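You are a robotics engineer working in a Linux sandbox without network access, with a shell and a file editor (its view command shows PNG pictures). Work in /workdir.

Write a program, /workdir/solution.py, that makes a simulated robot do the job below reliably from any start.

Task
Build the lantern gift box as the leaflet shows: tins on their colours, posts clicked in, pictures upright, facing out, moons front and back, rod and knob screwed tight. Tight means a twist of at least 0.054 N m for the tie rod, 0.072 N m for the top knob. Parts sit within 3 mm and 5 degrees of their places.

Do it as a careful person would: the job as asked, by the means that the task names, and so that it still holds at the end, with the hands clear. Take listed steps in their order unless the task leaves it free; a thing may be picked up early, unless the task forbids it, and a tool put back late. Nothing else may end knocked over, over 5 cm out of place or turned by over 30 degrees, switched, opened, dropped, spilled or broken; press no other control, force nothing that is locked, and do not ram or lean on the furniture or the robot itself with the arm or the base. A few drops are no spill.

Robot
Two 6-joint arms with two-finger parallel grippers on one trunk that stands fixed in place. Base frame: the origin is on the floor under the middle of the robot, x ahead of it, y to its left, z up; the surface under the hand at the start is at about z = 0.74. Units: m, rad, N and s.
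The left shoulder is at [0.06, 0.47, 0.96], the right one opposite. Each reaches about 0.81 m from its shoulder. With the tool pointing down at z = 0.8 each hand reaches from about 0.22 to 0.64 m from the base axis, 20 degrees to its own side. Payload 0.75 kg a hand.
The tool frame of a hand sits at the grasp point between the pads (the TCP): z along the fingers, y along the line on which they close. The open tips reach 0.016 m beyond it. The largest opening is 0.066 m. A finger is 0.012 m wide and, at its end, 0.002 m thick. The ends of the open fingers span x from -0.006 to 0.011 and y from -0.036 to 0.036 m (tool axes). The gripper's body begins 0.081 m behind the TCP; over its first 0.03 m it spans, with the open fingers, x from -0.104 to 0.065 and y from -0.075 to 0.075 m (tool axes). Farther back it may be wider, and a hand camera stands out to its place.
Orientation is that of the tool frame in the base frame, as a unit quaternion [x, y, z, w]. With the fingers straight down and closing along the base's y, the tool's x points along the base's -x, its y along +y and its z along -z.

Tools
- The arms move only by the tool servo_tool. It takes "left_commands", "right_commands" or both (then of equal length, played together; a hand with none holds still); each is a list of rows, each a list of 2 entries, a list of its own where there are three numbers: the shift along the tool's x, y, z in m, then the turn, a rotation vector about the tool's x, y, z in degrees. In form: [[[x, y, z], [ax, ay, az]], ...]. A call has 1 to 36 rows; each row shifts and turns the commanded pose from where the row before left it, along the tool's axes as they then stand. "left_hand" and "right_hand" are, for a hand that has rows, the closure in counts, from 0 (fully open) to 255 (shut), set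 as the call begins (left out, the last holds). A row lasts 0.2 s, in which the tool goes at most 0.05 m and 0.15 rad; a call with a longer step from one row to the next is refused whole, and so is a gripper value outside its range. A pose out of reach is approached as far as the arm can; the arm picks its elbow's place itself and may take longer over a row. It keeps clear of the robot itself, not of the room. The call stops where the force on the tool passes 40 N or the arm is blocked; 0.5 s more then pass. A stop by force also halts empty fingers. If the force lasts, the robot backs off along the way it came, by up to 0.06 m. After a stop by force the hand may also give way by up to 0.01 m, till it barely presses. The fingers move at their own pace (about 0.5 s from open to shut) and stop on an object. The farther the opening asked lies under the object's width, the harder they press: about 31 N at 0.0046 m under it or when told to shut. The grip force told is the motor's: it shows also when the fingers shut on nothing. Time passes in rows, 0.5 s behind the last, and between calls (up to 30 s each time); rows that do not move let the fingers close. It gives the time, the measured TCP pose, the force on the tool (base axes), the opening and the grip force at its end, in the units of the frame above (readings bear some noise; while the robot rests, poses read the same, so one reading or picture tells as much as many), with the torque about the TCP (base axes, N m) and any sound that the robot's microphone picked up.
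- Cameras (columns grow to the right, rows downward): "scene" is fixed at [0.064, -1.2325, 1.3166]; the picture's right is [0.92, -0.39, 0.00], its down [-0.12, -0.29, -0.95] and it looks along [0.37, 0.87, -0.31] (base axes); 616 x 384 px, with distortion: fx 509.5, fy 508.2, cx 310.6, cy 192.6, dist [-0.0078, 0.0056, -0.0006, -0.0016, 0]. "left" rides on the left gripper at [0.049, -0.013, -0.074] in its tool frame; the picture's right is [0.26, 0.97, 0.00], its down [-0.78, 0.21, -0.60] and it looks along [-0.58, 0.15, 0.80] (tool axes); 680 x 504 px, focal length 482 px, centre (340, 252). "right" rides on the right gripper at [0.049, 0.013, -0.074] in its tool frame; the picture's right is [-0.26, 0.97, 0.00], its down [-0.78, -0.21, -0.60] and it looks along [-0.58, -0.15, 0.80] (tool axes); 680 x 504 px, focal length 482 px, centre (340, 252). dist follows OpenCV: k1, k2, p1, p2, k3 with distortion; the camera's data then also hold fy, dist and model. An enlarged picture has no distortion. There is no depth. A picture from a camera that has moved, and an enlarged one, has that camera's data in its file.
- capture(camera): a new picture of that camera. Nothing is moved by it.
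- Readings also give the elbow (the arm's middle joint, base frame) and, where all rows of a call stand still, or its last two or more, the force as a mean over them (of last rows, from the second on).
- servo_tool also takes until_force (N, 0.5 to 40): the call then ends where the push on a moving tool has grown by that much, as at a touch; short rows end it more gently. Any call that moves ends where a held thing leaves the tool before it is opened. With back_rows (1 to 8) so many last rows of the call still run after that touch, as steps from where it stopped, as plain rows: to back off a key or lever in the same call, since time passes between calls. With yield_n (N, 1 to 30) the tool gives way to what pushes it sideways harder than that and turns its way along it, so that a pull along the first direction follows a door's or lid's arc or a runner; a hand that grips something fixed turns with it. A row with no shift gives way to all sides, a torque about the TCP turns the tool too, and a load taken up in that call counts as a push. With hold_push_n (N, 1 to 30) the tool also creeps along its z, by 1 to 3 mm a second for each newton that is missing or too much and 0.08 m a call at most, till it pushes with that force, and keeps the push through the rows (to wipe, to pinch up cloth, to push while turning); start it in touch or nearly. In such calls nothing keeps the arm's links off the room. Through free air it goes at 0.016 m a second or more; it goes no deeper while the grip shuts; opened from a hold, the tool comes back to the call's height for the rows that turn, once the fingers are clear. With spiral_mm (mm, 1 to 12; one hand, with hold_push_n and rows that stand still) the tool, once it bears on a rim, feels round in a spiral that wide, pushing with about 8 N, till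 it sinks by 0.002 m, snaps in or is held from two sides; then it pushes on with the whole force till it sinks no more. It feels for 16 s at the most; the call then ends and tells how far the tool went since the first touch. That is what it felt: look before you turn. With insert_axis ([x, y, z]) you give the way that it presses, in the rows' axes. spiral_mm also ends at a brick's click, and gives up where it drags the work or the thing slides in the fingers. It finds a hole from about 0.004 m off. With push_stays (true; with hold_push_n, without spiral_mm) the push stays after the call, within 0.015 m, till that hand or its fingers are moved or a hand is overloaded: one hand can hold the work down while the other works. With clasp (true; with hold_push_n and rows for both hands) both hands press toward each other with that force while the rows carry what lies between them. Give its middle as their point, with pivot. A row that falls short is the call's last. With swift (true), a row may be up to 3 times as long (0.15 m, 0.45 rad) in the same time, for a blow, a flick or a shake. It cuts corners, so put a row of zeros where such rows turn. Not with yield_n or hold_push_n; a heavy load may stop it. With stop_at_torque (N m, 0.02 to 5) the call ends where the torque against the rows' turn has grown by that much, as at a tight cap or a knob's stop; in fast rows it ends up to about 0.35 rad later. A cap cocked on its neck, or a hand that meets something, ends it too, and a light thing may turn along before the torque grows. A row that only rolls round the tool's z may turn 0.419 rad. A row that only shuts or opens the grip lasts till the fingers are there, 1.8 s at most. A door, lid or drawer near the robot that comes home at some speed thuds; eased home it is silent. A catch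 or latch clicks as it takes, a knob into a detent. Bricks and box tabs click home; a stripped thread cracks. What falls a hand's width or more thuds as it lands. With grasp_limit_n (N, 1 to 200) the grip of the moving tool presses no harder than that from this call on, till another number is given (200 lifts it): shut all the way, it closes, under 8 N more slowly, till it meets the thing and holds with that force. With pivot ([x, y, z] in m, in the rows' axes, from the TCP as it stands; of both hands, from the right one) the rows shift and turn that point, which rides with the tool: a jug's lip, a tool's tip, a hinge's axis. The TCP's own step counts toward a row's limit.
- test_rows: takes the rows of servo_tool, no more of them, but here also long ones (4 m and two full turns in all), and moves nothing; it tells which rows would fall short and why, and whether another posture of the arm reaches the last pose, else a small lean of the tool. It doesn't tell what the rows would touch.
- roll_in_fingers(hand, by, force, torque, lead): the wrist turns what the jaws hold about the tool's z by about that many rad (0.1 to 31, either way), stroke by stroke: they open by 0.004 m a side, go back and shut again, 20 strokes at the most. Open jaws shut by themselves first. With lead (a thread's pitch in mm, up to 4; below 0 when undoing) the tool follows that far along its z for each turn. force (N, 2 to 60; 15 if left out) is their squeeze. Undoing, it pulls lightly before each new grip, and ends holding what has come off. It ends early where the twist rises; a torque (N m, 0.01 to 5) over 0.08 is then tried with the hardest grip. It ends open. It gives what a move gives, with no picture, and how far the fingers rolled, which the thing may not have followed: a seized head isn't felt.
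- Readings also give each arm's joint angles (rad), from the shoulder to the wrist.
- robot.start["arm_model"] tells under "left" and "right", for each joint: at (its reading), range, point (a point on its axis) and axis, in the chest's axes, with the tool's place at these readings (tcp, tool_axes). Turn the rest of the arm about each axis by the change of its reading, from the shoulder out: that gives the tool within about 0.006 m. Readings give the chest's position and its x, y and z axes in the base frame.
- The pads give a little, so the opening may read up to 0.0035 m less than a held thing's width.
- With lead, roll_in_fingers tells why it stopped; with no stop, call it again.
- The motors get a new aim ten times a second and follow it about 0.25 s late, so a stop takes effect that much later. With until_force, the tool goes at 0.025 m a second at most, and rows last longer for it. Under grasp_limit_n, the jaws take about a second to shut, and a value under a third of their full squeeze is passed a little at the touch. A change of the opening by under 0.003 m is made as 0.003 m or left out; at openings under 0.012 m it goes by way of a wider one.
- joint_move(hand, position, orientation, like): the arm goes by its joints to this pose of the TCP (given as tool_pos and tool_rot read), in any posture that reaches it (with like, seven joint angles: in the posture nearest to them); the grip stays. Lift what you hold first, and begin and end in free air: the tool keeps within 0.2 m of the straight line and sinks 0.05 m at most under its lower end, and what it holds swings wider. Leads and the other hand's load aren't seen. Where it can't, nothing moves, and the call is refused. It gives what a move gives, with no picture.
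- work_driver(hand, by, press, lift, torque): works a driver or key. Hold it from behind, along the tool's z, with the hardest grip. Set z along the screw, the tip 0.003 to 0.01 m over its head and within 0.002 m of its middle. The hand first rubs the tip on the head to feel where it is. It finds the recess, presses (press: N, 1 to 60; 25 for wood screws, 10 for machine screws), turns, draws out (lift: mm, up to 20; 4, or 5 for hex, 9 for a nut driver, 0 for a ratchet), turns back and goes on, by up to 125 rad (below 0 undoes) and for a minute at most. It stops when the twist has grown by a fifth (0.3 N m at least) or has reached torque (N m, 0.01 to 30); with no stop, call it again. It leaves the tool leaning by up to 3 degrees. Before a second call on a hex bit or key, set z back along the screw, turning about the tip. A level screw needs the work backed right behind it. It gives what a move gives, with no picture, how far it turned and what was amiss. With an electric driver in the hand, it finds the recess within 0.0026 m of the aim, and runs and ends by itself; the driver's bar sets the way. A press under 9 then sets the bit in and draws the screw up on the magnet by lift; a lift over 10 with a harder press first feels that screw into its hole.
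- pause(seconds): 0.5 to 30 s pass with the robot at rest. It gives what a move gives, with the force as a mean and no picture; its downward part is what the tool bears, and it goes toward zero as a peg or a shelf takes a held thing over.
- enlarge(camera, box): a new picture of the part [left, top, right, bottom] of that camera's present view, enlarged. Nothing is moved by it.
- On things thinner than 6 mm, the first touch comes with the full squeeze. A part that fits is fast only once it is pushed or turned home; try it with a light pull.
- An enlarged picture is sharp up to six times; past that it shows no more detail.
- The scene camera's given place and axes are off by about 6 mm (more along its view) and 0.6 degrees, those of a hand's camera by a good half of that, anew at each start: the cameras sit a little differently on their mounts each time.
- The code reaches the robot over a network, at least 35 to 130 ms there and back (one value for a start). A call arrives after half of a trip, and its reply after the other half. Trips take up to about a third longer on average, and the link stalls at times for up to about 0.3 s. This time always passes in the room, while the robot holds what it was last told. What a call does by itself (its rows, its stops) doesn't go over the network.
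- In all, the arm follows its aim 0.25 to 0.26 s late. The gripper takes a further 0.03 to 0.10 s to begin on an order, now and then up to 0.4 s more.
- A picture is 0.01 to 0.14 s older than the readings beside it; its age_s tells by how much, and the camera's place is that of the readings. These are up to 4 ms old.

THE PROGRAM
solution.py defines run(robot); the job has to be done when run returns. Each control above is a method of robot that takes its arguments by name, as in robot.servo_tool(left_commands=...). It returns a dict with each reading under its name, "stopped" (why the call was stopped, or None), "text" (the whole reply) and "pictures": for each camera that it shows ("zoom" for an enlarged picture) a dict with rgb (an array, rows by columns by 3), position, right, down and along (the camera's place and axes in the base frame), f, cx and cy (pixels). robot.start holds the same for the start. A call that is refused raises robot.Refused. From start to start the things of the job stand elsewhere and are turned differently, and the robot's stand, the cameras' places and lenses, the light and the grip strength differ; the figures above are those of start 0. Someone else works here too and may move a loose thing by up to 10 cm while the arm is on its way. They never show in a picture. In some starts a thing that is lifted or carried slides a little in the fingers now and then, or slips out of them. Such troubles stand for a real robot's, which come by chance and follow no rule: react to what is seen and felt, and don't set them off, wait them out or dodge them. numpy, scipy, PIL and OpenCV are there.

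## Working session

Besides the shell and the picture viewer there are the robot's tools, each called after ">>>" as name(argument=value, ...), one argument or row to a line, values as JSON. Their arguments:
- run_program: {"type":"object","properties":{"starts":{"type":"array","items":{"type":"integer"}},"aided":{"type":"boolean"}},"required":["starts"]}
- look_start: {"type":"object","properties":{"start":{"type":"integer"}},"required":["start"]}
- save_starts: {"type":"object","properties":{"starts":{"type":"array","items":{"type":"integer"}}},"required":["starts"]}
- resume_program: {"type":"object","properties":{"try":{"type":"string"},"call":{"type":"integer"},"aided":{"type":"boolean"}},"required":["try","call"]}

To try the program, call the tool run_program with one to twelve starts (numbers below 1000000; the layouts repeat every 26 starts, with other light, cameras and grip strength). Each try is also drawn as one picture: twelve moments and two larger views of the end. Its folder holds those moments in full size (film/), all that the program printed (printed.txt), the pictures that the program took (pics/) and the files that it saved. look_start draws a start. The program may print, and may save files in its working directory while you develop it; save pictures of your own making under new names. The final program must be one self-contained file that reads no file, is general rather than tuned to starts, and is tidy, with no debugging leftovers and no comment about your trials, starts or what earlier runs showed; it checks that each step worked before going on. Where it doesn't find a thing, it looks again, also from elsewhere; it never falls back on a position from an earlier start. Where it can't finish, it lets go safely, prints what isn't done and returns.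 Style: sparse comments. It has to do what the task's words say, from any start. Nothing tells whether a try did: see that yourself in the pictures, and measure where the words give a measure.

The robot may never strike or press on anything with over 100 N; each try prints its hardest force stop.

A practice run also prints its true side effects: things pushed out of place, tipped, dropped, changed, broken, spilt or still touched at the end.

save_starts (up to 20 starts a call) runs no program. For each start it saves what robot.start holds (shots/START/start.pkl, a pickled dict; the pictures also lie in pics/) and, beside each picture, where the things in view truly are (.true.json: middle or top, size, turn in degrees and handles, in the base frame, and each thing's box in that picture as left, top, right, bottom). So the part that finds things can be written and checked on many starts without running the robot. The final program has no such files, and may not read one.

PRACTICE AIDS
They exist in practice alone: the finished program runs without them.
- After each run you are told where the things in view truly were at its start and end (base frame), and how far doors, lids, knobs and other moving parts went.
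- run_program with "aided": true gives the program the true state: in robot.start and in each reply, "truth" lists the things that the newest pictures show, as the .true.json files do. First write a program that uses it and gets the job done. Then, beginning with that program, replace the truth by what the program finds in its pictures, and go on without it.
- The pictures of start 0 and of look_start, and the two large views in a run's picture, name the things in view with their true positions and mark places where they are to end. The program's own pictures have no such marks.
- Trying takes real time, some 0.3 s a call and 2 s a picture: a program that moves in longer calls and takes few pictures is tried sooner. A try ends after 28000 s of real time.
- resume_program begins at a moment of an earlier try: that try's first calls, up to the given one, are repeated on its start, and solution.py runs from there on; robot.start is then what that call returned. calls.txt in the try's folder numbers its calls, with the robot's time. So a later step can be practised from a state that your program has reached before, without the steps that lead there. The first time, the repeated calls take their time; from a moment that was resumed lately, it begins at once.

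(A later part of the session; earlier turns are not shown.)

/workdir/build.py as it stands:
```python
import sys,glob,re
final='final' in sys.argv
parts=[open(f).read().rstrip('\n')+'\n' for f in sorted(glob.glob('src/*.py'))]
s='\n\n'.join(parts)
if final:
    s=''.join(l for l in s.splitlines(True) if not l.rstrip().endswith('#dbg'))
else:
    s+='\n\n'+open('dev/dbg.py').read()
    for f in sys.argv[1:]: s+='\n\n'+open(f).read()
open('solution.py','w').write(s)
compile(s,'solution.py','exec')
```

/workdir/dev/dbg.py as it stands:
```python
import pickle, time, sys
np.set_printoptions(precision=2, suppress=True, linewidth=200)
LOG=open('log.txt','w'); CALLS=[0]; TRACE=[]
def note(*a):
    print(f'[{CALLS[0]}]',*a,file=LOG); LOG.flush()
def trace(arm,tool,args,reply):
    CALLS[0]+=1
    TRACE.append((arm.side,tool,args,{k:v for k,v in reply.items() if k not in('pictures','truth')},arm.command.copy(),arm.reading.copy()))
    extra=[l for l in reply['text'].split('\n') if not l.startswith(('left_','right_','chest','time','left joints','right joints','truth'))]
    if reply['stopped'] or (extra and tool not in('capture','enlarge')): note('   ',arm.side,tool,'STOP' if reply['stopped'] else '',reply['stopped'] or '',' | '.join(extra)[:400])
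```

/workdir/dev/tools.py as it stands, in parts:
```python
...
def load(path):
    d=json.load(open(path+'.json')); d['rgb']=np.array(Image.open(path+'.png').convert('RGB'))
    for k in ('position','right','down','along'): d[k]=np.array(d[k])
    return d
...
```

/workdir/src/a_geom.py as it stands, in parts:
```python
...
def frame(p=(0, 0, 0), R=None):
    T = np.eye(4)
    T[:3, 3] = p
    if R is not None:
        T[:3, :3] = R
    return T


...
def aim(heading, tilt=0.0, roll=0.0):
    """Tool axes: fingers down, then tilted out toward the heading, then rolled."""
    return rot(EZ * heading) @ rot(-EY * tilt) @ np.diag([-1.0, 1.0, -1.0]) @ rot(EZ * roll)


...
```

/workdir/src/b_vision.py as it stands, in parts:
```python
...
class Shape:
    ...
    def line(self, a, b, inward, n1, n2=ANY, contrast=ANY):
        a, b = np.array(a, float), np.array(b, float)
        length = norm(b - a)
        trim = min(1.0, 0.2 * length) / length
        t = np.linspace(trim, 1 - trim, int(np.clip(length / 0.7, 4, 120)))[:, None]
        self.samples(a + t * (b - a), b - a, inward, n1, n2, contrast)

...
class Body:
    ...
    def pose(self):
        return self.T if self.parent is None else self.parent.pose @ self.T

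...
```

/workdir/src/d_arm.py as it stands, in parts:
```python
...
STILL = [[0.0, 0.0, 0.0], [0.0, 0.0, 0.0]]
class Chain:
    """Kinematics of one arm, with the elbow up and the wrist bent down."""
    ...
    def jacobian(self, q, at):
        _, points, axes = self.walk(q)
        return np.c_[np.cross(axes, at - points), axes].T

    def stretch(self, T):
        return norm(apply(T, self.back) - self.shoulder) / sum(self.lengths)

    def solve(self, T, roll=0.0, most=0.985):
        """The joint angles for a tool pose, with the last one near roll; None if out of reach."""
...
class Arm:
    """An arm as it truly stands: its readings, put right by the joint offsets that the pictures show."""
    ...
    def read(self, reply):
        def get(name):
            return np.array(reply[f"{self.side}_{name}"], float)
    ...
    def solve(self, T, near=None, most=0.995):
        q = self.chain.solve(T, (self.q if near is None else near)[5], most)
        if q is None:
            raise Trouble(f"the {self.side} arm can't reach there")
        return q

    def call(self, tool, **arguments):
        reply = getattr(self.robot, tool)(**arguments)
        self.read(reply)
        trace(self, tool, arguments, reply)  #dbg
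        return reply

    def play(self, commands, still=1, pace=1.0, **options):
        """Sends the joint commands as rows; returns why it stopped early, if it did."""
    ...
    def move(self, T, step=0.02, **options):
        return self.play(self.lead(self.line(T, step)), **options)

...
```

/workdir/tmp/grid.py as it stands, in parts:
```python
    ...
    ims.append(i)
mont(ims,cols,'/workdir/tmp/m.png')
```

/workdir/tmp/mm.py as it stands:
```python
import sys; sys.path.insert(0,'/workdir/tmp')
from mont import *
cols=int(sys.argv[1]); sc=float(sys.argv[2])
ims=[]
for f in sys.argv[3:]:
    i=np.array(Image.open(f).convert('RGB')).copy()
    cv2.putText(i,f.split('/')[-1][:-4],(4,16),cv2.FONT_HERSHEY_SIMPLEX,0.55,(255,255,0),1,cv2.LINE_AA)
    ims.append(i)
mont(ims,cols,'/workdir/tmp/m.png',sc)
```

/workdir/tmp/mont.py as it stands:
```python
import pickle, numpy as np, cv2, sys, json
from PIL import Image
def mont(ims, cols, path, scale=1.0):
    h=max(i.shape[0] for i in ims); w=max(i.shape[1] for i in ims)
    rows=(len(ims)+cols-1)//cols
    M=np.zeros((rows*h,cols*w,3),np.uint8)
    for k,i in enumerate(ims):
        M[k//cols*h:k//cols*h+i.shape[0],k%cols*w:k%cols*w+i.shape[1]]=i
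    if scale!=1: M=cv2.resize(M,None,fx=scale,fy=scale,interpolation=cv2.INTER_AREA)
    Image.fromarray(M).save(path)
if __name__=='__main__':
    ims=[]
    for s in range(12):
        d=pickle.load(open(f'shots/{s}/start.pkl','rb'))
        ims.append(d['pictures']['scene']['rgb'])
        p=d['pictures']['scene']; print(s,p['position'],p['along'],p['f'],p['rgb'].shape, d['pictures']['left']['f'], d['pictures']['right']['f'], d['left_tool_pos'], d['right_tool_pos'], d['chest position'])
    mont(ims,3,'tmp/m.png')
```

```bash
cd /workdir && cut -c1-260 runs/010_start0/log.txt | grep -v '^right_\|^chest\|^left_'; tail -3 runs/010_start0/calls.txt | cut -c1-200
```

```text
[1] ik err [-0.01  0.04  0.   -0.    0.    0.  ]
[2] servo lag [  3.76   7.05  11.32  15.56 -11.4  -12.09] ('miss', array([ 0.83,  0.42, -1.07])) F [ 0.1 -2.1  2.7] t 5.5
[10] centre [ 1.24 -5.5   0.84 11.61 -3.15 -1.8 ] band [ 6.22 10.16  5.07 -1.94  4.94  6.02]
[11] joint_move lag [  1.39 -25.38 -21.93   4.56   7.94   4.5 ] ('miss', array([ -2.49,   6.71, -17.38])) F [ 0.8  0.8 -3.9] t 23.5
[19] centre [ -1.51 -14.   -12.5    3.4   -0.37  -5.94] band [ 5.4  11.29  5.23  3.25  4.04  1.97]
[20] joint_move lag [ 4.52 -3.62 -3.01  5.35 -1.25 -1.94] ('miss', array([ 1.57,  2.66, -2.56])) F [ 0.4 -0.4  3.5] t 41.5
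[28] centre [ -0.41 -14.78  -8.43  -1.81  -5.17   3.06] band [ 6.04 10.28  5.18  0.79  5.4   6.02]
[30] low lag [  5.66  -6.74   3.88  -0.66 -12.77   4.71]  F [ 1.  -0.8  3.6] t 62.4
[31]     left servo_tool STOP stopped in row 4 (left hand): the force on the tool changed by as much as was asked; the commanded pose now lies on the row's line, as far along as the tool got stopped in row 4 (left hand): the force on the tool changed by as muc
[31] touch z=0.7579 lag [0. 0. 0. 0. 0. 0.]  F [-1.   1.6  2.4] t 64.2
[31] time: 64.2
left joints allow a turn about the tool's z of: [2.094, -2.967]
stopped in row 4 (left hand): the force on the tool changed by as much as was asked; the commanded pose now lies on the row's line, as far along as the tool got
[32] rest z=0.7580 lag [-0.1   0.1  -0.04 -0.03 -0.04 -0.01]  F [-0.68  0.89  0.95] t 65.4
[33] up lag [ -4.08 -15.67 -13.22  -3.15   6.81  -4.75] ('miss', array([-1.11,  1.76, -3.46])) F [-0.7  0.2 -3.7] t 67.9
[41] centre [ 2.4  -0.9  -5.04 -3.07 -0.74 -1.45] band [5.69 9.73 6.53 0.65 1.3  5.87]
[42] joint_move lag [ 4.2  -5.26  0.27  1.61 -1.97  1.23] ('miss', array([ 1.47,  1.57, -2.29])) F [1.  0.2 2.2] t 85.9
[43] low lag [ 7.88 -7.31  0.05 -0.76 -4.09  7.58]  F [ 0.6 -1.1  2.9] t 88.0
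[44]     left servo_tool STOP stopped in row 4 (left hand): the force on the tool changed by as much as was asked; the commanded pose now lies on the row's line, as far along as the tool got stopped in row 4 (left hand): the force on the tool changed by as muc
[44] touch z=0.7579 lag [0. 0. 0. 0. 0. 0.]  F [0.2 1.9 1.9] t 89.7
[44] time: 89.7
left joints allow a turn about the tool's z of: [2.094, -2.967]
stopped in row 4 (left hand): the force on the tool changed by as much as was asked; the commanded pose now lies on the row's line, as far along as the tool got
[45] rest z=0.7581 lag [  0.05   0.38  -1.16 -10.14   6.36  10.73]  F [ 0.93 -0.61  0.43] t 90.9
[46] up lag [ -0.17 -10.57 -17.24  -6.75  -0.32   5.94] ('miss', array([-3.52,  3.18, -2.96])) F [ 1.   0.7 -4.6] t 93.4
[54] centre [ -3.29   0.44 -10.63  -9.73   3.18   5.13] band [ 4.11 10.44  5.44  2.94  3.35  3.56]
[55] joint_move lag [ 1.9  -3.53 -3.21 -1.41  0.65  3.01] ('miss', array([-0.03,  1.36, -2.49])) F [ 1.7 -0.4  3.1] t 111.5
[57] z=0.7578 cmd 0.7604 lag [ 5.74 -6.92  2.87 -3.57 -6.01  4.13]  F [0.66 0.56 5.07] t 115.0
[58] z=0.7576 cmd 0.7574 lag [  5.64   1.12   2.27  -2.52 -13.15   4.62]  F [-1.21  4.19 14.03] t 116.2
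[59] z=0.7577 cmd 0.7544 lag [  5.65   9.99   0.76  -3.2  -20.4    5.39]  F [-2.58  6.43 19.08] t 117.5
[60] z=0.7576 cmd 0.7514 lag [  5.44  18.17  -0.22  -3.82 -26.5    6.39]  F [-4.66 10.1  26.61] t 118.7
[61] z=0.7576 cmd 0.7484 lag [  5.39  26.4   -1.12  -4.7  -32.18   7.2 ]  F [-6.82 13.73 33.22] t 119.9
[62]     left servo_tool STOP stopped in row 2 (left hand): the force on the tool passed its limit at 48 N (the readings are from after the stop); the commanded pose is now the measured one stops so far: 1, the hardest at 48 N | stopped in row 2 (left hand): t
[62] z=0.7581 cmd 0.7581 lag [0. 0. 0. 0. 0. 0.]  F [0.3 2.9 0.6] t 120.8
[63]     left servo_tool   stops so far: 1, the hardest at 48 N
[63] z=0.7578 cmd 0.7551 lag [-0.47  6.65 -0.64 -6.08  0.95  0.84]  F [-1.07  2.3   4.92] t 122.1
[64]     left servo_tool   stops so far: 1, the hardest at 48 N
[64] z=0.7578 cmd 0.7521 lag [-0.61 15.44 -2.19 -6.99 -6.22  1.78]  F [-2.06  5.58 13.01] t 123.3
[65]     left servo_tool   stops so far: 1, the hardest at 48 N
[65] z=0.7577 cmd 0.7491 lag [ -0.6   23.64  -3.18  -7.98 -12.26   2.77]  F [-4.47  8.98 20.45] t 124.6
[66]     left servo_tool   stops so far: 1, the hardest at 48 N
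[66] z=0.7578 cmd 0.7461 lag [ -0.85  32.06  -3.79  -8.7  -19.88   4.14]  F [-6.16 11.45 26.09] t 125.9
[67]     left servo_tool STOP stopped in row 3 (left hand): the force on the tool passed its limit at 42 N (the readings are from after the stop); the commanded pose is now the measured one stops so far: 2, the hardest at 48 N | stopped in row 3 (left hand): t
[67] z=0.7578 cmd 0.7578 lag [0. 0. 0. 0. 0. 0.]  F [-8.17 15.77 33.04] t 127.3
[68]     left servo_tool   stops so far: 2, the hardest at 48 N
[68] z=0.7580 cmd 0.7548 lag [  1.68   7.62  -0.58 -12.1    2.17   8.13]  F [-1.36  1.68  3.95] t 128.5
[69]     left servo_tool   stops so far: 2, the hardest at 48 N
[69] z=0.7580 cmd 0.7518 lag [  2.25  15.79  -1.5  -14.25  -3.93  14.22]  F [-4.04  5.83 12.12] t 129.8
[70]     left servo_tool   stops so far: 2, the hardest at 48 N
[70] z=0.7579 cmd 0.7488 lag [  2.12  24.09  -2.08 -17.1  -11.62  15.59]  F [-4.56  8.01 17.92] t 131.0
[71]     left servo_tool   stops so far: 2, the hardest at 48 N
[72]     left servo_tool   stops so far: 2, the hardest at 48 N
[72] go lag [ 6.31  6.71 -7.57  0.18 -0.65 -6.15] ('miss', array([-1.17,  1.83, -4.26])) F [-3.7  6.5  2.2] t 135.2
[73]     left servo_tool   stops so far: 2, the hardest at 48 N
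[73]    fine lag [  5.84 -19.53  -2.97  -2.48  -0.83  -1.24] ('miss', array([-0.01, -0.11, -2.77])) F [ 1.7 -3.  -3.6] t 136.3
[74]     left servo_tool   stops so far: 2, the hardest at 48 N
[74]    fine lag [  5.47 -18.74   0.58  -5.64   6.2    6.87] ('miss', array([-1.2 ,  0.98, -4.13])) F [ 5.3 -8.5 -2.6] t 137.3
[75]     left servo_tool   stops so far: 2, the hardest at 48 N
[75]    fine lag [  5.44 -18.73  -9.32  -2.66   1.49   5.89] ('miss', array([-1.47,  1.86, -4.42])) F [ 1.5 -0.5 -2.9] t 138.4
[76]     left servo_tool   stops so far: 2, the hardest at 48 N
[76]    fine lag [  5.43 -17.54  -9.62  -2.44   1.41   5.89] ('miss', array([-1.43,  1.83, -3.89])) F [ 1.03 -0.71 -3.97] t 139.4
[77]     left servo_tool   stops so far: 2, the hardest at 48 N
[77] go lag [ -2.22 -18.46   3.66  -9.02   8.99   8.97] ('miss', array([ 0.91, -0.16, -2.63])) F [ 5.2 -7.1 -0.8] t 141.9
[78]     left servo_tool   stops so far: 2, the hardest at 48 N
[78]    fine lag [  7.   -14.76  -8.34  -0.03   8.04  -0.13] ('miss', array([ 0.6 ,  0.33, -1.53])) F [ 2.3 -1.7 -1.8] t 142.9
[79]     left servo_tool   stops so far: 2, the hardest at 48 N
[79]    fine lag [  6.73 -13.16  -8.68   2.11  15.    -7.93] ('miss', array([ 0.86, -0.98, -0.46])) F [ 3.6 -5.7 -0.7] t 144.0
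[80]     left servo_tool   stops so far: 2, the hardest at 48 N
[80]    fine lag [  6.77 -13.04  -8.83   1.9   12.91  -8.03] ('miss', array([ 0.64, -0.6 , -0.6 ])) F [ 3.45 -5.2  -1.36] t 145.0
[81]     left servo_tool   stops so far: 2, the hardest at 48 N
[81]    fine lag [  6.57 -12.79  -8.32   1.85  11.26  -8.05] ('miss', array([ 0.5 , -0.52, -0.42])) F [ 2.53 -3.4  -1.85] t 146.1
[82]     left servo_tool   stops so far: 2, the hardest at 48 N
[82] go lag [ -3.34  -6.1  -24.    -4.39  10.51   5.5 ] ('miss', array([-1.77,  3.18, -2.78])) F [-0.5  0.  -3.5] t 148.5
[83]     left servo_tool   stops so far: 2, the hardest at 48 N
[83]    fine lag [  8.57  15.12 -22.77  -5.58  10.69  13.17] ('miss', array([-1.22,  3.12, -4.54])) F [-2.7  4.9  0. ] t 149.6
[84]     left servo_tool   stops so far: 2, the hardest at 48 N
[84]    fine lag [  8.44  14.66 -21.42  -5.59  10.37  13.12] ('miss', array([-1.08,  2.82, -4.3 ])) F [-2.45  4.65 -0.29] t 150.6
[85]     left servo_tool   stops so far: 2, the hardest at 48 N
[85]    fine lag [  8.16  14.74 -21.27  -5.36  10.59  13.53] ('miss', array([-1.11,  2.71, -4.21])) F [-2.    4.22  0.07] t 151.7
[86]     left servo_tool   stops so far: 2, the hardest at 48 N
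[86]    fine lag [  8.1   14.79 -21.16  -5.39  10.62  13.52] ('miss', array([-1.11,  2.67, -4.14])) F [-2.04  3.82  0.24] t 152.7
[87]     left servo_tool   stops so far: 2, the hardest at 48 N
[87] go lag [  8.57   9.21 -21.71  -0.1    8.9   15.23] ('miss', array([ 0.46,  3.11, -7.83])) F [-5.   9.3 -1.7] t 154.4
[88]     left servo_tool   stops so far: 2, the hardest at 48 N
[88]    fine lag [  8.92 -17.41 -15.83  -2.55   6.07   8.51] ('miss', array([ 0.02,  1.9 , -6.13])) F [-0.6  1.  -4.5] t 155.4
[89]     left servo_tool   stops so far: 2, the hardest at 48 N
[89]    fine lag [  8.52 -16.79 -10.51   1.07   4.1    6.33] ('miss', array([ 1.39,  1.73, -4.11])) F [ 1.   0.7 -2.5] t 156.4
[90]     left servo_tool   stops so far: 2, the hardest at 48 N
[90]    fine lag [  8.53 -15.68 -10.87   4.23   4.1    4.26] ('miss', array([ 1.23,  1.72, -3.58])) F [ 3.3 -4.8 -1.7] t 157.5
[91]     left servo_tool   stops so far: 2, the hardest at 48 N
[91]    fine lag [  8.53 -15.5  -10.79   4.23   4.07   4.26] ('miss', array([ 1.24,  1.71, -3.45])) F [ 3.21 -4.88 -1.24] t 158.5
[92]     left servo_tool   stops so far: 2, the hardest at 48 N
[92] go lag [ -2.55 -24.26   8.36 -11.54   4.56  18.17] ('miss', array([ 1.26, -0.87, -4.2 ])) F [ 4.3 -7.2 -2.2] t 160.2
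[93]     left servo_tool   stops so far: 2, the hardest at 48 N
[93]    fine lag [  9.88 -21.7    4.92  -8.49   4.96  11.15] ('miss', array([ 0.91,  0.8 , -4.28])) F [ 4.2 -6.1 -3. ] t 161.2
[94]     left servo_tool   stops so far: 2, the hardest at 48 N
[94]    fine lag [  9.76 -21.55   4.79  -8.53   4.85  11.14] ('miss', array([ 0.83,  0.8 , -4.25])) F [ 4.67 -5.45 -2.56] t 162.3
[95]     left servo_tool   stops so far: 2, the hardest at 48 N
[95]    fine lag [  9.67 -21.43   4.78  -8.56   4.81  11.13] ('miss', array([ 0.78,  0.78, -4.2 ])) F [ 4.1  -5.18 -2.57] t 163.3
[96]     left servo_tool   stops so far: 2, the hardest at 48 N
[96]    fine lag [  9.58 -20.83   4.51  -8.58   4.71  11.11] ('miss', array([ 0.71,  0.79, -3.98])) F [ 4.01 -5.11 -2.36] t 164.4
[97]     left servo_tool   stops so far: 2, the hardest at 48 N
[97] go lag [  4.18  14.39 -22.43   2.39  11.66   5.24] ('miss', array([-1.06,  2.62, -4.65])) F [-2.   8.2 -0.4] t 166.1
[98]     left servo_tool   stops so far: 2, the hardest at 48 N
[98]    fine lag [ -2.94   9.04 -12.58   3.34  -1.09   4.43] ('miss', array([ 1.18,  3.2 , -4.84])) F [-2.8  8.  -0.6] t 167.1
[99]     left servo_tool   stops so far: 2, the hardest at 48 N
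[99]    fine lag [  5.87 -15.06 -12.04   6.69   1.03  -2.39] ('miss', array([ 0.33,  1.45, -3.21])) F [ 1.  -4.1 -2.6] t 168.2
[100]     left servo_tool   stops so far: 2, the hardest at 48 N
[100]    fine lag [  5.87 -14.22 -10.85   5.08   2.63  -8.69] ('miss', array([ 0.09,  1.53, -2.55])) F [ 0.3 -2.1 -3.6] t 169.2
[101]     left servo_tool   stops so far: 2, the hardest at 48 N
[101]    fine lag [  5.87 -13.78 -10.51   5.24   2.95  -8.58] ('miss', array([ 0.15,  1.37, -2.18])) F [ 0.87 -2.9  -2.58] t 170.2
[102]     left servo_tool   stops so far: 2, the hardest at 48 N
[102] go lag [ -6.62 -19.13  -6.86  -0.25  -3.98   1.87] ('miss', array([-0.39,  1.24, -4.06])) F [-1.  -0.6 -4.1] t 171.7
[103]     left servo_tool   stops so far: 2, the hardest at 48 N
[103]    fine lag [ -6.68 -13.02  -6.6    3.48   7.12  -6.16] ('miss', array([ 0.35, -1.41, -0.04])) F [ 2.8 -8.2  0.6] t 172.8
[104]     left servo_tool   stops so far: 2, the hardest at 48 N
[104]    fine lag [ -6.4   -6.82 -17.43   3.6   18.19  -6.31] ('miss', array([-0.09, -0.22, -0.28])) F [ 2.  -8.2  1. ] t 173.8
[105]     left servo_tool   stops so far: 2, the hardest at 48 N
[105]    fine lag [ -6.22   7.49 -13.93  -0.14   3.09  -4.44] ('miss', array([-1.06,  1.25, -6.02])) F [-4.   7.5 -2.1] t 174.8
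[106]     left servo_tool   stops so far: 2, the hardest at 48 N
[106]    fine lag [ -4.97 -11.34 -13.88  -4.32  10.17  -4.18] ('miss', array([-0.19,  0.46, -1.95])) F [ 3.1 -6.9  0.5] t 175.9
[107]     left servo_tool   stops so far: 2, the hardest at 48 N
[107] go lag [ -0.36 -11.24  -0.82  -1.15  -1.74  -1.8 ] ('miss', array([ 1.18,  2.52, -1.13])) F [ 3.6 -7.8 -0.2] t 178.0
[108]     left servo_tool   stops so far: 2, the hardest at 48 N
[108]    fine lag [ 10.59   9.68 -11.74  -3.92   3.36   6.  ] ('miss', array([ 1.22,  1.86, -3.6 ])) F [-1.8  4.4 -0.1] t 179.0
[109]     left servo_tool   stops so far: 2, the hardest at 48 N
[109]    fine lag [  8.15 -12.6  -11.85  -3.95   4.33   6.05] ('miss', array([-0.09,  1.7 , -2.03])) F [ 2.4 -2.  -3.3] t 180.1
[110]     left servo_tool   stops so far: 2, the hardest at 48 N
[110]    fine lag [  8.11 -12.32 -11.63  -4.18   4.41   6.02] ('miss', array([-0.1 ,  1.6 , -1.81])) F [ 1.85 -2.2  -2.96] t 181.1
[111]     left servo_tool   stops so far: 2, the hardest at 48 N
[111]    fine lag [  8.19 -12.03 -11.43  -3.83   4.49   6.07] ('miss', array([ 0.02,  1.59, -1.59])) F [ 1.94 -2.38 -2.64] t 182.3
[112]     left servo_tool   stops so far: 2, the hardest at 48 N
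[112] go lag [  5.55 -12.33   0.66  -1.89   6.28   7.24] ('miss', array([-0.07, -0.21, -0.57])) F [ 2.9 -5.8 -1.1] t 183.7
[113]     left servo_tool   stops so far: 2, the hardest at 48 N
[113]    fine lag [ 4.48 -8.58 -9.49 -1.63  5.43  6.21] ('miss', array([-0.78,  0.35,  0.72])) F [ 1.9 -1.6 -1.9] t 184.8
[114]     left servo_tool   stops so far: 2, the hardest at 48 N
[114]    fine lag [-3.7  11.89 -8.98 -1.63  8.79  6.34] ('miss', array([ 1.  ,  0.5 , -1.35])) F [-1.5  2.6  1.8] t 185.8
[115]     left servo_tool   stops so far: 2, the hardest at 48 N
[115]    fine lag [  9.16 -10.62  -9.58   0.05   3.18   2.32] ('miss', array([ 1.14,  1.73, -0.38])) F [ 1.6 -1.3 -3.3] t 186.9
[116]     left servo_tool   stops so far: 2, the hardest at 48 N
[116]    fine lag [ 7.89 11.82 -9.45  5.02  8.3  -5.82] ('miss', array([ 1.06,  0.79, -1.57])) F [-0.1  1.9  1.2] t 187.9
[117]     left servo_tool   stops so far: 2, the hardest at 48 N
[117] go lag [  3.03  -5.86 -23.7   -4.84  12.25  10.96] ('miss', array([ 0.94,  4.23, -2.77])) F [ 0.2 -1.3 -2.8] t 189.4
[118]     left servo_tool   stops so far: 2, the hardest at 48 N
[118]    fine lag [ 10.85  12.98 -19.6   -5.17   3.45  11.69] ('miss', array([-0.38,  3.93, -5.08])) F [-2.5  6.3 -2. ] t 190.5
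[119]     left servo_tool   stops so far: 2, the hardest at 48 N
[119]    fine lag [ 10.6   12.82 -18.75  -5.27   3.34  11.65] ('miss', array([-0.38,  3.69, -4.86])) F [-2.28  5.84 -1.53] t 191.5
[120]     left servo_tool   stops so far: 2, the hardest at 48 N
[120]    fine lag [ 10.5   12.82 -18.57  -5.31   3.42  11.64] ('miss', array([-0.39,  3.61, -4.79])) F [-2.42  5.72 -1.68] t 192.6
[121]     left servo_tool   stops so far: 2, the hardest at 48 N
[121]    fine lag [ 10.49  12.79 -18.32  -5.19   3.55  10.79] ('miss', array([-0.33,  3.53, -4.71])) F [-2.18  5.26 -1.15] t 193.6
119 191.5 s servo_tool
120 192.6 s servo_tool
121 193.6 s servo_tool
```

```bash
cd /workdir && cat > tmp/tr1.py <<'EOF'
for f in ('src/a_geom.py','src/b_vision.py','src/c_parts.py','src/d_arm.py','dev/tools.py'): exec(open(f).read())
np.set_printoptions(precision=2)
st=pickle.load(open('shots/0/start.pkl','rb')); C=Chain(st,'left')
T=pickle.load(open('runs/010_start0/trace.pkl','rb'))
rows=[]
for i in range(len(T)-1):
    side,tool,args,r,_,q=T[i]; cmd=T[i+1][4]
    if side!='left': continue
    F=np.r_[r.get('left_mean force',r['left_wrist_force']),r['left_torque']]
    tau=C.jacobian(q,C.pose(q)[:3,3]).T@F
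    rows.append(np.r_[i+1,(cmd-q)*1000,tau,q])
R=np.array(rows)
for r in R[np.r_[1:9,19:27,55:60]]: print(int(r[0]),r[1:7].round(1),r[7:13].round(2))
m=R[:,0]>=72
for j in range(6):
    A=np.c_[R[m,1+j],np.ones(m.sum())]; x=np.linalg.lstsq(A,R[m,7+j],rcond=None)[0]; print(j,'kp',x[0]*1000,'centre',-x[1]/x[0],'resid mrad',np.std(A@x-R[m,7+j])/abs(x[0]),'tau range',np.percentile(R[m,7+j],[2,15,85,98]))
EOF
python tmp/tr1.py
```

```text
3 [ 7.   6.3  7.7  8.7 -1.2  0.1] [-0.2  -0.91 -0.98 -0.19 -0.3  -0.09]
4 [ -6.2 -13.8  -3.4  12.5  -8.2  -9.9] [0.24 1.42 0.84 0.16 0.13 0.05]
5 [ -6.6 -14.8  -6.3   7.6  -7.2  -8.9] [0.33 1.62 1.08 0.21 0.25 0.1 ]
6 [ 7.6  3.7  6.7 10.5  0.6  4. ] [-0.3  -0.93 -0.84 -0.27 -0.14 -0.14]
7 [ 3.2  4.7  7.9 15.7  1.7 -3. ] [-0.28 -1.08 -0.99 -0.21 -0.31 -0.1 ]
8 [ -3.7 -17.5  -5.   14.6  -7.9  -5.7] [ 0.26  1.55  1.13  0.09  0.27 -0.02]
9 [ -1.4 -16.9  -6.4  -0.5  -4.3   1.1] [0.25 1.69 1.1  0.16 0.24 0.06]
10 [7.3 5.6 5.1 8.9 2.9 4.4] [-0.17 -0.94 -0.76 -0.12 -0.21 -0.07]
21 [ 2.9 -7.9 -6.7  4.5  7.9 -1. ] [-0.32 -1.08 -1.08 -0.24 -0.32 -0.09]
22 [ -7.  -26.6 -12.3  -3.3  -8.3  -1.9] [0.15 1.45 1.16 0.23 0.3  0.15]
23 [ -4.8 -26.4 -15.9   1.   -5.3   0.2] [ 0.24  1.61  1.06  0.08  0.13 -0.03]
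24 [ 4.8 -4.9 -4.9  3.4  2.8  2.9] [-0.2  -1.   -1.   -0.23 -0.37 -0.13]
25 [ 3.5 -8.   2.3  2.3 -5.   2.1] [-0.25 -0.9  -0.85 -0.2  -0.28 -0.11]
26 [ -5.9 -23.5 -14.9  -1.9 -12.9  -4. ] [0.2  1.51 0.91 0.15 0.14 0.07]
27 [ -5.6 -22.8 -20.3  -4.2  -3.3  -8.7] [0.21 1.66 1.11 0.17 0.24 0.09]
28 [ 6.4 -4.1 -1.6 -5.4 -2.4 15.2] [-0.26 -1.1  -1.11 -0.19 -0.37 -0.07]
57 [ 5.7 -6.9  2.9 -3.6 -6.   4.1] [-0.38 -1.93 -0.89 -0.03 -0.04  0.02]
58 [  5.6   1.1   2.3  -2.5 -13.1   4.6] [-0.51 -4.76 -1.   -0.05  0.41  0.04]
59 [  5.7  10.    0.8  -3.2 -20.4   5.4] [-0.51 -6.31 -0.96 -0.05  0.7   0.05]
60 [  5.4  18.2  -0.2  -3.8 -26.5   6.4] [-0.53 -8.49 -0.67 -0.03  1.26  0.04]
61 [  5.4  26.4  -1.1  -4.7 -32.2   7.2] [ -0.5  -10.31  -0.19  -0.09   1.85  -0.01]
0 kp -43.904025895924754 centre 2.8464942933027535 resid mrad 5.233318096730799 tau range [-0.55 -0.41  0.15  0.72]
1 kp -25.23854714013089 centre 21.257231124423438 resid mrad 23.975405977955873 tau range [-0.57  0.06  1.42  2.08]
2 kp -134.15850343015723 centre -9.291093037504227 resid mrad 8.114175806747266 tau range [-2.53 -1.75  1.9   2.59]
3 kp 6.478480346165842 centre 5.903739420636075 resid mrad 19.959074569806198 tau range [-0.24 -0.17  0.09  0.3 ]
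4 kp -25.28708991191611 centre 0.023711321582951108 resid mrad 40.50173242503162 tau range [-1.65 -1.27  1.2   1.7 ]
5 kp -2.856407375763172 centre 0.29610869850428206 resid mrad 16.95781531942753 tau range [-0.11 -0.06  0.06  0.09]
```

```bash
cd /workdir && cat >> tmp/tr1.py <<'EOF'
print()
rows=[]
for i in range(len(T)-1):
    side,tool,args,r,_,q=T[i]; cmd=T[i+1][4]
    if side!='left': continue
    F=np.array(r.get('left_mean force',r['left_wrist_force']))
    J=C.jacobian(q,C.pose(q)[:3,3]); P=np.linalg.pinv(J[:3].T)
    rows.append(np.r_[i+1,(cmd-q)*1000,np.linalg.solve(P[:,:3],F),J[3:].T@r['left_torque'],C.stretch(C.pose(q)),(q-T[i-1][5])*1000])
R=np.array(rows)
for r in R[np.r_[1:5,19:23,70:100]]: print(int(r[0]),r[1:7].round(0),r[7:13].round(2),r[13].round(2),r[14:].round(0))
EOF
python tmp/tr1.py | tail -38
```

```text
3 [ 7.  6.  8.  9. -1.  0.] [-0.31 -0.8  -1.15  0.08 -0.01 -0.01] -0.1 [-0. -0.  1. 47. 51. 54. 57. 40. 38.]
4 [ -6. -14.  -3.  13.  -8. -10.] [ 0.31  1.32  0.77 -0.04  0.1   0.1 ] 0.06 [  0.   0.   1. -37. -30. -39. -54. -43. -40.]
5 [ -7. -15.  -6.   8.  -7.  -9.] [ 0.47  1.49  1.07 -0.1   0.1   0.1 ] 0.06 [  0.   0.   1. -50. -49. -47. -45. -51. -51.]
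6 [ 8.  4.  7. 10.  1.  4.] [-0.46 -0.97 -1.11  0.12  0.12  0.12] -0.13 [ 0. -0.  1. 36. 31. 37. 47. 42. 37.]
21 [ 3. -8. -7.  4.  8. -1.] [-0.45 -0.95 -1.23  0.08 -0.03 -0.03] -0.11 [-0. -0.  1. 52. 54. 54. 51. 41. 49.]
22 [ -7. -27. -12.  -3.  -8.  -2.] [ 0.32  1.31  1.22 -0.14  0.07  0.07] 0.13 [  0.   0.   1. -40. -31. -44. -42. -34. -49.]
23 [ -5. -26. -16.   1.  -5.   0.] [ 0.22  1.61  1.24  0.04 -0.06 -0.06] -0.0 [ -0.  -0.   1. -52. -50. -46. -54. -53. -52.]
24 [ 5. -5. -5.  3.  3.  3.] [-0.34 -0.81 -1.04  0.11 -0.11 -0.11] -0.13 [-0. -0.  1. 40. 28. 39. 48. 42. 47.]
72 [ 6.  7. -8.  0. -1. -6.] [ 0.29 -0.5   2.76 -0.03 -0.05 -0.05] -0.02 [  -0.    0.    1.   18.  424. -399.  232.  -25. -616.]
73 [  6. -20.  -3.  -2.  -1.  -1.] [-0.13  1.58 -0.35 -0.08  0.09  0.09] 0.01 [ 0.  0.  1.  0.  0. -5. -1. -4. -5.]
74 [  5. -19.   1.  -6.   6.   7.] [-0.62  0.49 -3.81  0.01  0.07  0.07] -0.03 [ 0. -0.  1.  0. -1.  6.  3. -3. -0.]
75 [  5. -19.  -9.  -3.   1.   6.] [-0.65  1.41  0.45  0.05 -0.07 -0.07] -0.02 [-0. -0.  1.  0. -0. -0. -3.  5.  1.]
76 [  5. -18. -10.  -2.   1.   6.] [-0.36  1.97  0.85  0.   -0.08 -0.08] -0.0 [-0. -0.  1.  0. -1.  0. -0.  0.  0.]
77 [ -2. -18.   4.  -9.   9.   9.] [-0.1   0.59 -3.49  0.03 -0.05 -0.05] -0.02 [  -0.   -0.    1.  -58. -376.  236. -323.  100.  864.]
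78 [  7. -15.  -8.  -0.   8.  -0.] [-0.46  0.87 -0.46  0.05 -0.08 -0.08] 0.02 [-0. -0.  1.  3. -4.  2. -9.  1.  9.]
79 [  7. -13.  -9.   2.  15.  -8.] [ 0.16  0.5  -2.63 -0.04  0.08  0.08] -0.01 [ 0.  0.  1.  0. -2.  0.  2. -7. -0.]
80 [  7. -13.  -9.   2.  13.  -8.] [ 0.08  0.78 -2.16 -0.03 -0.05 -0.05] -0.04 [-0.  0.  1. -0. -0.  0.  0.  2.  0.]
81 [  7. -13.  -8.   2.  11.  -8.] [-0.06  0.94 -1.11 -0.02 -0.1  -0.1 ] -0.02 [-0.  0.  1.  0. -0. -1.  0.  2.  0.]
82 [ -3.  -6. -24.  -4.  11.   6.] [ 0.18  1.43  1.45 -0.09 -0.07 -0.07] -0.0 [  -0.    0.    1.  -50. -101.   13.  333.  145. -949.]
83 [  9.  15. -23.  -6.  11.  13.] [-0.08 -0.41  2.3   0.06  0.1   0.1 ] 0.02 [ 0. -0.  1.  0.  5. -1. -3. -0.  0.]
84 [  8.  15. -21.  -6.  10.  13.] [-0.13 -0.27  2.26  0.07  0.06  0.06] 0.01 [ 0. -0.  1.  0.  0. -1.  0.  0.  0.]
85 [  8.  15. -21.  -5.  11.  14.] [-0.21 -0.37  1.87  0.06  0.09  0.09] -0.01 [ 0. -0.  1.  0. -0. -0. -0. -0. -0.]
86 [  8.  15. -21.  -5.  11.  14.] [-0.09 -0.42  1.68  0.04  0.05  0.05] -0.01 [ 0. -0.  1.  0. -0. -0.  0. -0.  0.]
87 [  9.   9. -22.  -0.   9.  15.] [ 0.05  0.28  4.84  0.09 -0.09 -0.09] 0.04 [  -0.   -0.    1.  103.  471. -668. -123.  159.  345.]
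88 [  9. -17. -16.  -3.   6.   9.] [0.02 2.41 2.33 0.04 0.01 0.01] -0.08 [ 0. -0.  1. -0.  1. -6.  6.  3.  7.]
89 [  9. -17. -11.   1.   4.   6.] [-0.78  1.38  1.09  0.08 -0.02 -0.02] -0.01 [-0. -0.  1.  0. -1. -5. -8.  2.  2.]
90 [  9. -16. -11.   4.   4.   4.] [-0.44  1.33 -1.54  0.09  0.11  0.11] -0.13 [ 0. -0.  1. -0. -1.  0.  1.  0.  2.]
91 [  9. -15. -11.   4.   4.   4.] [-0.36  1.08 -1.75  0.12  0.08  0.08] -0.1 [ 0. -0.  1. -0. -0. -0.  0.  0.  0.]
92 [ -3. -24.   8. -12.   5.  18.] [ 0.06  0.77 -2.97  0.03  0.1   0.1 ] 0.0 [   0.   -0.    1.  -49. -138.  513.  -54. -393.  192.]
93 [ 10. -22.   5.  -8.   5.  11.] [-0.2   1.21 -2.24  0.01 -0.09 -0.09] 0.03 [-0.  0.  1. -0. -3.  3. -3.  4.  7.]
94 [ 10. -22.   5.  -9.   5.  11.] [-0.61  1.   -2.27  0.04 -0.06 -0.06] -0.01 [-0. -0.  1.  0. -0.  0.  0.  0.  0.]
95 [ 10. -21.   5.  -9.   5.  11.] [-0.42  1.03 -2.02  0.   -0.06 -0.06] 0.01 [-0.  0.  1.  0. -0.  0.  0.  0.  0.]
96 [ 10. -21.   5.  -9.   5.  11.] [-0.4   0.93 -2.05 -0.02 -0.07 -0.07] -0.0 [-0.  0.  1.  0. -1.  0.  0.  0.  0.]
97 [  4.  14. -22.   2.  12.   5.] [-0.29 -0.19  3.64  0.09 -0.05 -0.05] -0.01 [  -0.   -0.    1.  330.  -46. -163. -237.  254.  658.]
98 [ -3.   9. -13.   3.  -1.   4.] [ 0.16 -0.09  3.72  0.09 -0.06 -0.06] -0.1 [ -0.  -0.   1.  -5.   5. -10.   3.  13.   1.]
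99 [  6. -15. -12.   7.   1.  -2.] [ 0.17  1.51 -0.72 -0.05  0.06  0.06] 0.01 [ 0.  0.  1.  3. -2. -1. -3. -6.  7.]
100 [  6. -14. -11.   5.   3.  -9.] [ 0.22  1.91  0.54 -0.09 -0.08 -0.08] 0.0 [-0.  0.  1.  0. -1. -1.  2.  2. -2.]
101 [  6. -14. -11.   5.   3.  -9.] [ 0.04  1.44 -0.23 -0.08  0.06  0.06] 0.02 [ 0.  0.  1. -0. -0. -0. -0. -0. -0.]
```

```bash
cd /workdir && sed -i "s/'right joints','truth'))\]/'right joints','truth','stops so far','stopped in'))]/" dev/dbg.py && cat > dev/e2.py <<'EOF'
def run(robot):
    A=Arm(robot,'left'); R=Arm(robot,'right')
    R.move(frame((.3,-.35,1.05),aim(.3)),step=.04)
    T=frame((.28,.05,.9),aim(-1,.3)); A.move(T,step=.04); A.play([],still=5)
    out={}
    def series(tag,rows,n):
        Q=[A.reading]
        for i in range(n):
            A.call('servo_tool',left_commands=rows); Q.append(A.reading)
        Q=np.array(Q); out[tag]=Q
    z=lambda d:[[0,0,d],[0,0,0]]
    for d in (0.00005,.0003,.001,.005): series(('z',d),[z(d),z(-d),STILL,STILL],12)
    r=lambda d:[[0,0,0],[0,0,d]]
    for d in (.05,.3,3): series(('roll',d),[r(d),r(-d),STILL,STILL],12)
    series('still',[STILL],6)
    series('rollramp',[r(.06),STILL],30)
    series('yramp',[[[0,.0002,0],[0,0,0]],STILL],40)
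    series('xramp',[[[.0003,0,0],[0,0,0]],STILL],50)
    pickle.dump(out,open('out.pkl','wb'))
EOF
python build.py dev/e2.py
```

```text
(no output)
```

>>> run_program(
  starts=[0],
)

```text
start 0: the program ran to its end; ended at 260 s after 213 calls; force stops 0; side effects: none; picture: runs/011_start0/film.png
truly, at the start (base frame, m): lantern base middle [0.548, -0.011, 0.76], turned -102.0 degrees; tea tin middle [0.447, 0.213, 0.799], turned -90.0 degrees; tea tin middle [0.447, 0.349, 0.799], turned -90.0 degrees; tea tin middle [0.447, 0.145, 0.799], turned -90.0 degrees; tea tin middle [0.447, 0.281, 0.799], turned -90.0 degrees; moon panel middle [0.602, 0.316, 0.815], turned -90.0 degrees; blossom panel middle [0.602, 0.18, 0.815], turned -90.0 degrees; moon panel middle [0.665, 0.316, 0.815], turned -90.0 degrees; blossom panel middle [0.665, 0.18, 0.815], turned -90.0 degrees; large roof middle [0.635, -0.305, 0.775], turned -91.0 degrees; small roof middle [0.428, -0.205, 0.766], turned 127.0 degrees; corner post middle [0.522, 0.3, 0.825], turned -90.0 degrees; corner post middle [0.522, 0.248, 0.825], turned -90.0 degrees; corner post middle [0.522, 0.196, 0.825], turned -90.0 degrees; corner post middle [0.522, 0.144, 0.825], turned -90.0 degrees; tie rod middle [0.522, 0.352, 0.852], turned -90.0 degrees
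truly, at the end (base frame, m): lantern base middle [0.548, -0.011, 0.76], turned -102.0 degrees; tea tin middle [0.447, 0.213, 0.799], turned -90.0 degrees; tea tin middle [0.447, 0.349, 0.799], turned -90.0 degrees; tea tin middle [0.447, 0.145, 0.799], turned -90.0 degrees; tea tin middle [0.447, 0.281, 0.799], turned -90.0 degrees; moon panel middle [0.602, 0.316, 0.815], turned -90.0 degrees; blossom panel middle [0.602, 0.18, 0.815], turned -90.0 degrees; moon panel middle [0.665, 0.316, 0.815], turned -90.0 degrees; blossom panel middle [0.665, 0.18, 0.815], turned -90.0 degrees; large roof middle [0.635, -0.305, 0.775], turned -91.0 degrees; small roof middle [0.428, -0.205, 0.766], turned 127.0 degrees; corner post middle [0.522, 0.3, 0.825], turned -90.0 degrees; corner post middle [0.522, 0.248, 0.825], turned -90.0 degrees; corner post middle [0.522, 0.196, 0.825], turned -90.0 degrees; corner post middle [0.522, 0.144, 0.825], turned -90.0 degrees; tie rod middle [0.522, 0.352, 0.852], turned -90.0 degrees
```

```bash
cd /workdir && cat > tmp/plot.py <<'EOF'
import numpy as np,cv2
from PIL import Image
COL=[(220,0,0),(0,160,0),(0,0,230),(230,140,0),(170,0,200),(0,170,170),(90,90,90)]
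def panel(Y,title,w=400,h=240,X=None):
    Y=np.array(Y,float).reshape(len(Y),-1); im=np.full((h,w,3),255,np.uint8); lo,hi=min(Y.min(),0),max(Y.max(),0); pad=(hi-lo)*.05+1e-9; lo-=pad; hi+=pad
    X=np.arange(len(Y)) if X is None else np.array(X,float); x=35+(X-X.min())/max(np.ptp(X),1e-9)*(w-40); fy=lambda v:(h-5-(v-lo)/(hi-lo)*(h-22))
    st=10**np.floor(np.log10((hi-lo)/2)); st*=2 if (hi-lo)/st>10 else 1
    for g in np.arange(np.ceil(lo/st)*st,hi,st): cv2.line(im,(35,int(fy(g))),(w,int(fy(g))),(225,225,225)); cv2.putText(im,'%g'%round(g,4),(1,int(fy(g))+3),0,.35,(0,0,0))
    for j in range(Y.shape[1]): cv2.polylines(im,[np.c_[x,fy(Y[:,j])].astype(np.int32)],False,COL[j%7],1,cv2.LINE_AA)
    cv2.putText(im,title,(40,12),0,.45,(0,0,0)); return im
def save(ims,cols,path='/workdir/tmp/m.png'):
    ims=list(ims)+[ims[0]*0+255]*(-len(ims)%cols); Image.fromarray(np.vstack([np.hstack(ims[i:i+cols]) for i in range(0,len(ims),cols)])).save(path)
EOF
python - <<'EOF'
import sys,pickle; sys.path.insert(0,'/workdir/tmp')
from plot import *
o=pickle.load(open('/workdir/runs/011_start0/out.pkl','rb'))
save([panel((Q-Q[0])*1000,str(k),380,230) for k,Q in o.items()],4)
EOF
```

```text
(no output)
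```

View /workdir/tmp/m.png

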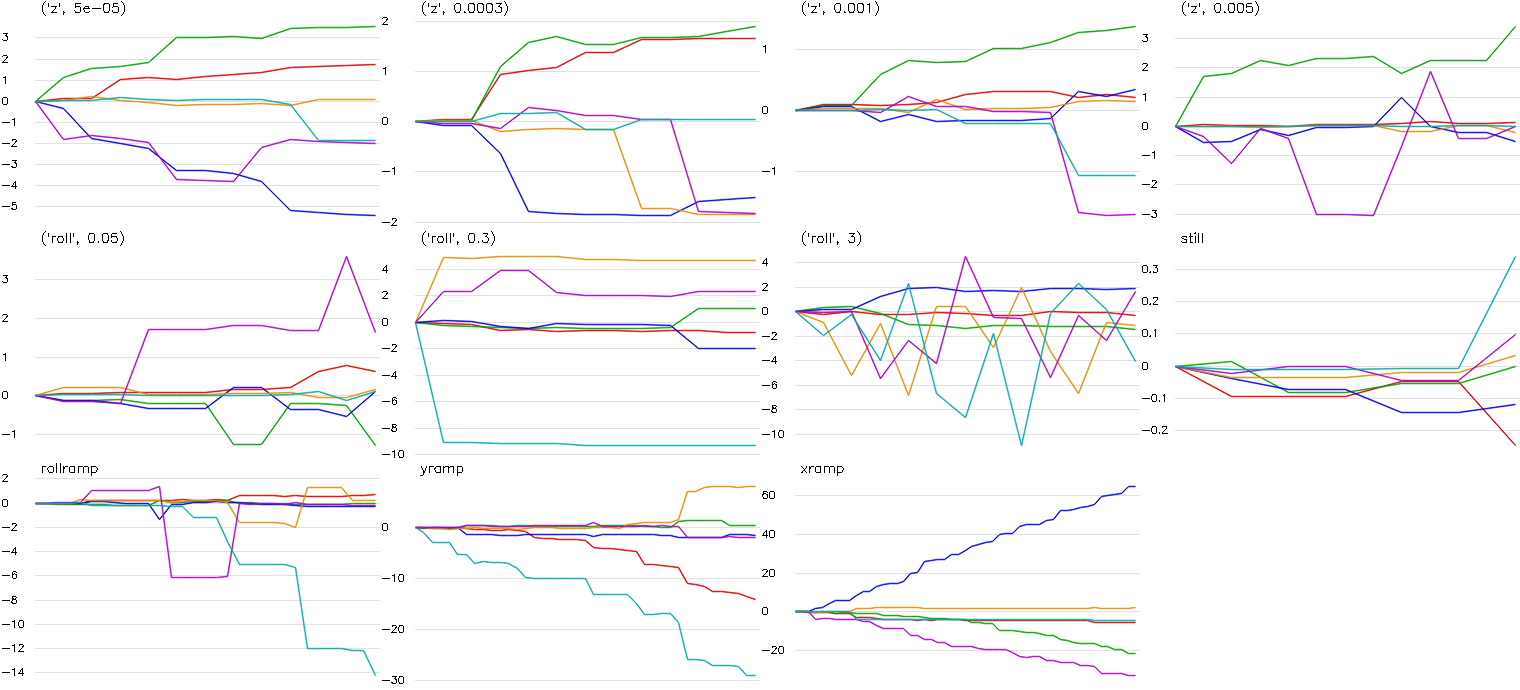

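```bash
cd /workdir && ls runs/007_start0/pics/*.png | tr '\n' ' '; python tmp/mm.py 3 0.8 $(ls runs/007_start0/pics/*right.png | sed -n '2,7p')
```

```text
runs/007_start0/pics/000_left.png runs/007_start0/pics/000_right.png runs/007_start0/pics/000_scene.png runs/007_start0/pics/004_right.png runs/007_start0/pics/006_right.png runs/007_start0/pics/009_left.png runs/007_start0/pics/011_left.png runs/007_start0/pics/013_left.png runs/007_start0/pics/016_left.png runs/007_start0/pics/018_left.png runs/007_start0/pics/020_left.png runs/007_start0/pics/021_right.png runs/007_start0/pics/024_right.png runs/007_start0/pics/025_zoom.png runs/007_start0/pics/032_left.png runs/007_start0/pics/037_left.png runs/007_start0/pics/040_left.png runs/007_start0/pics/042_left.png runs/007_start0/pics/046_left.png runs/007_start0/pics/048_right.png runs/007_start0/pics/049_zoom.png runs/007_start0/pics/051_right.png runs/007_start0/pics/053_zoom.png runs/007_start0/pics/055_right.png runs/007_start0/pics/056_zoom.png 
```

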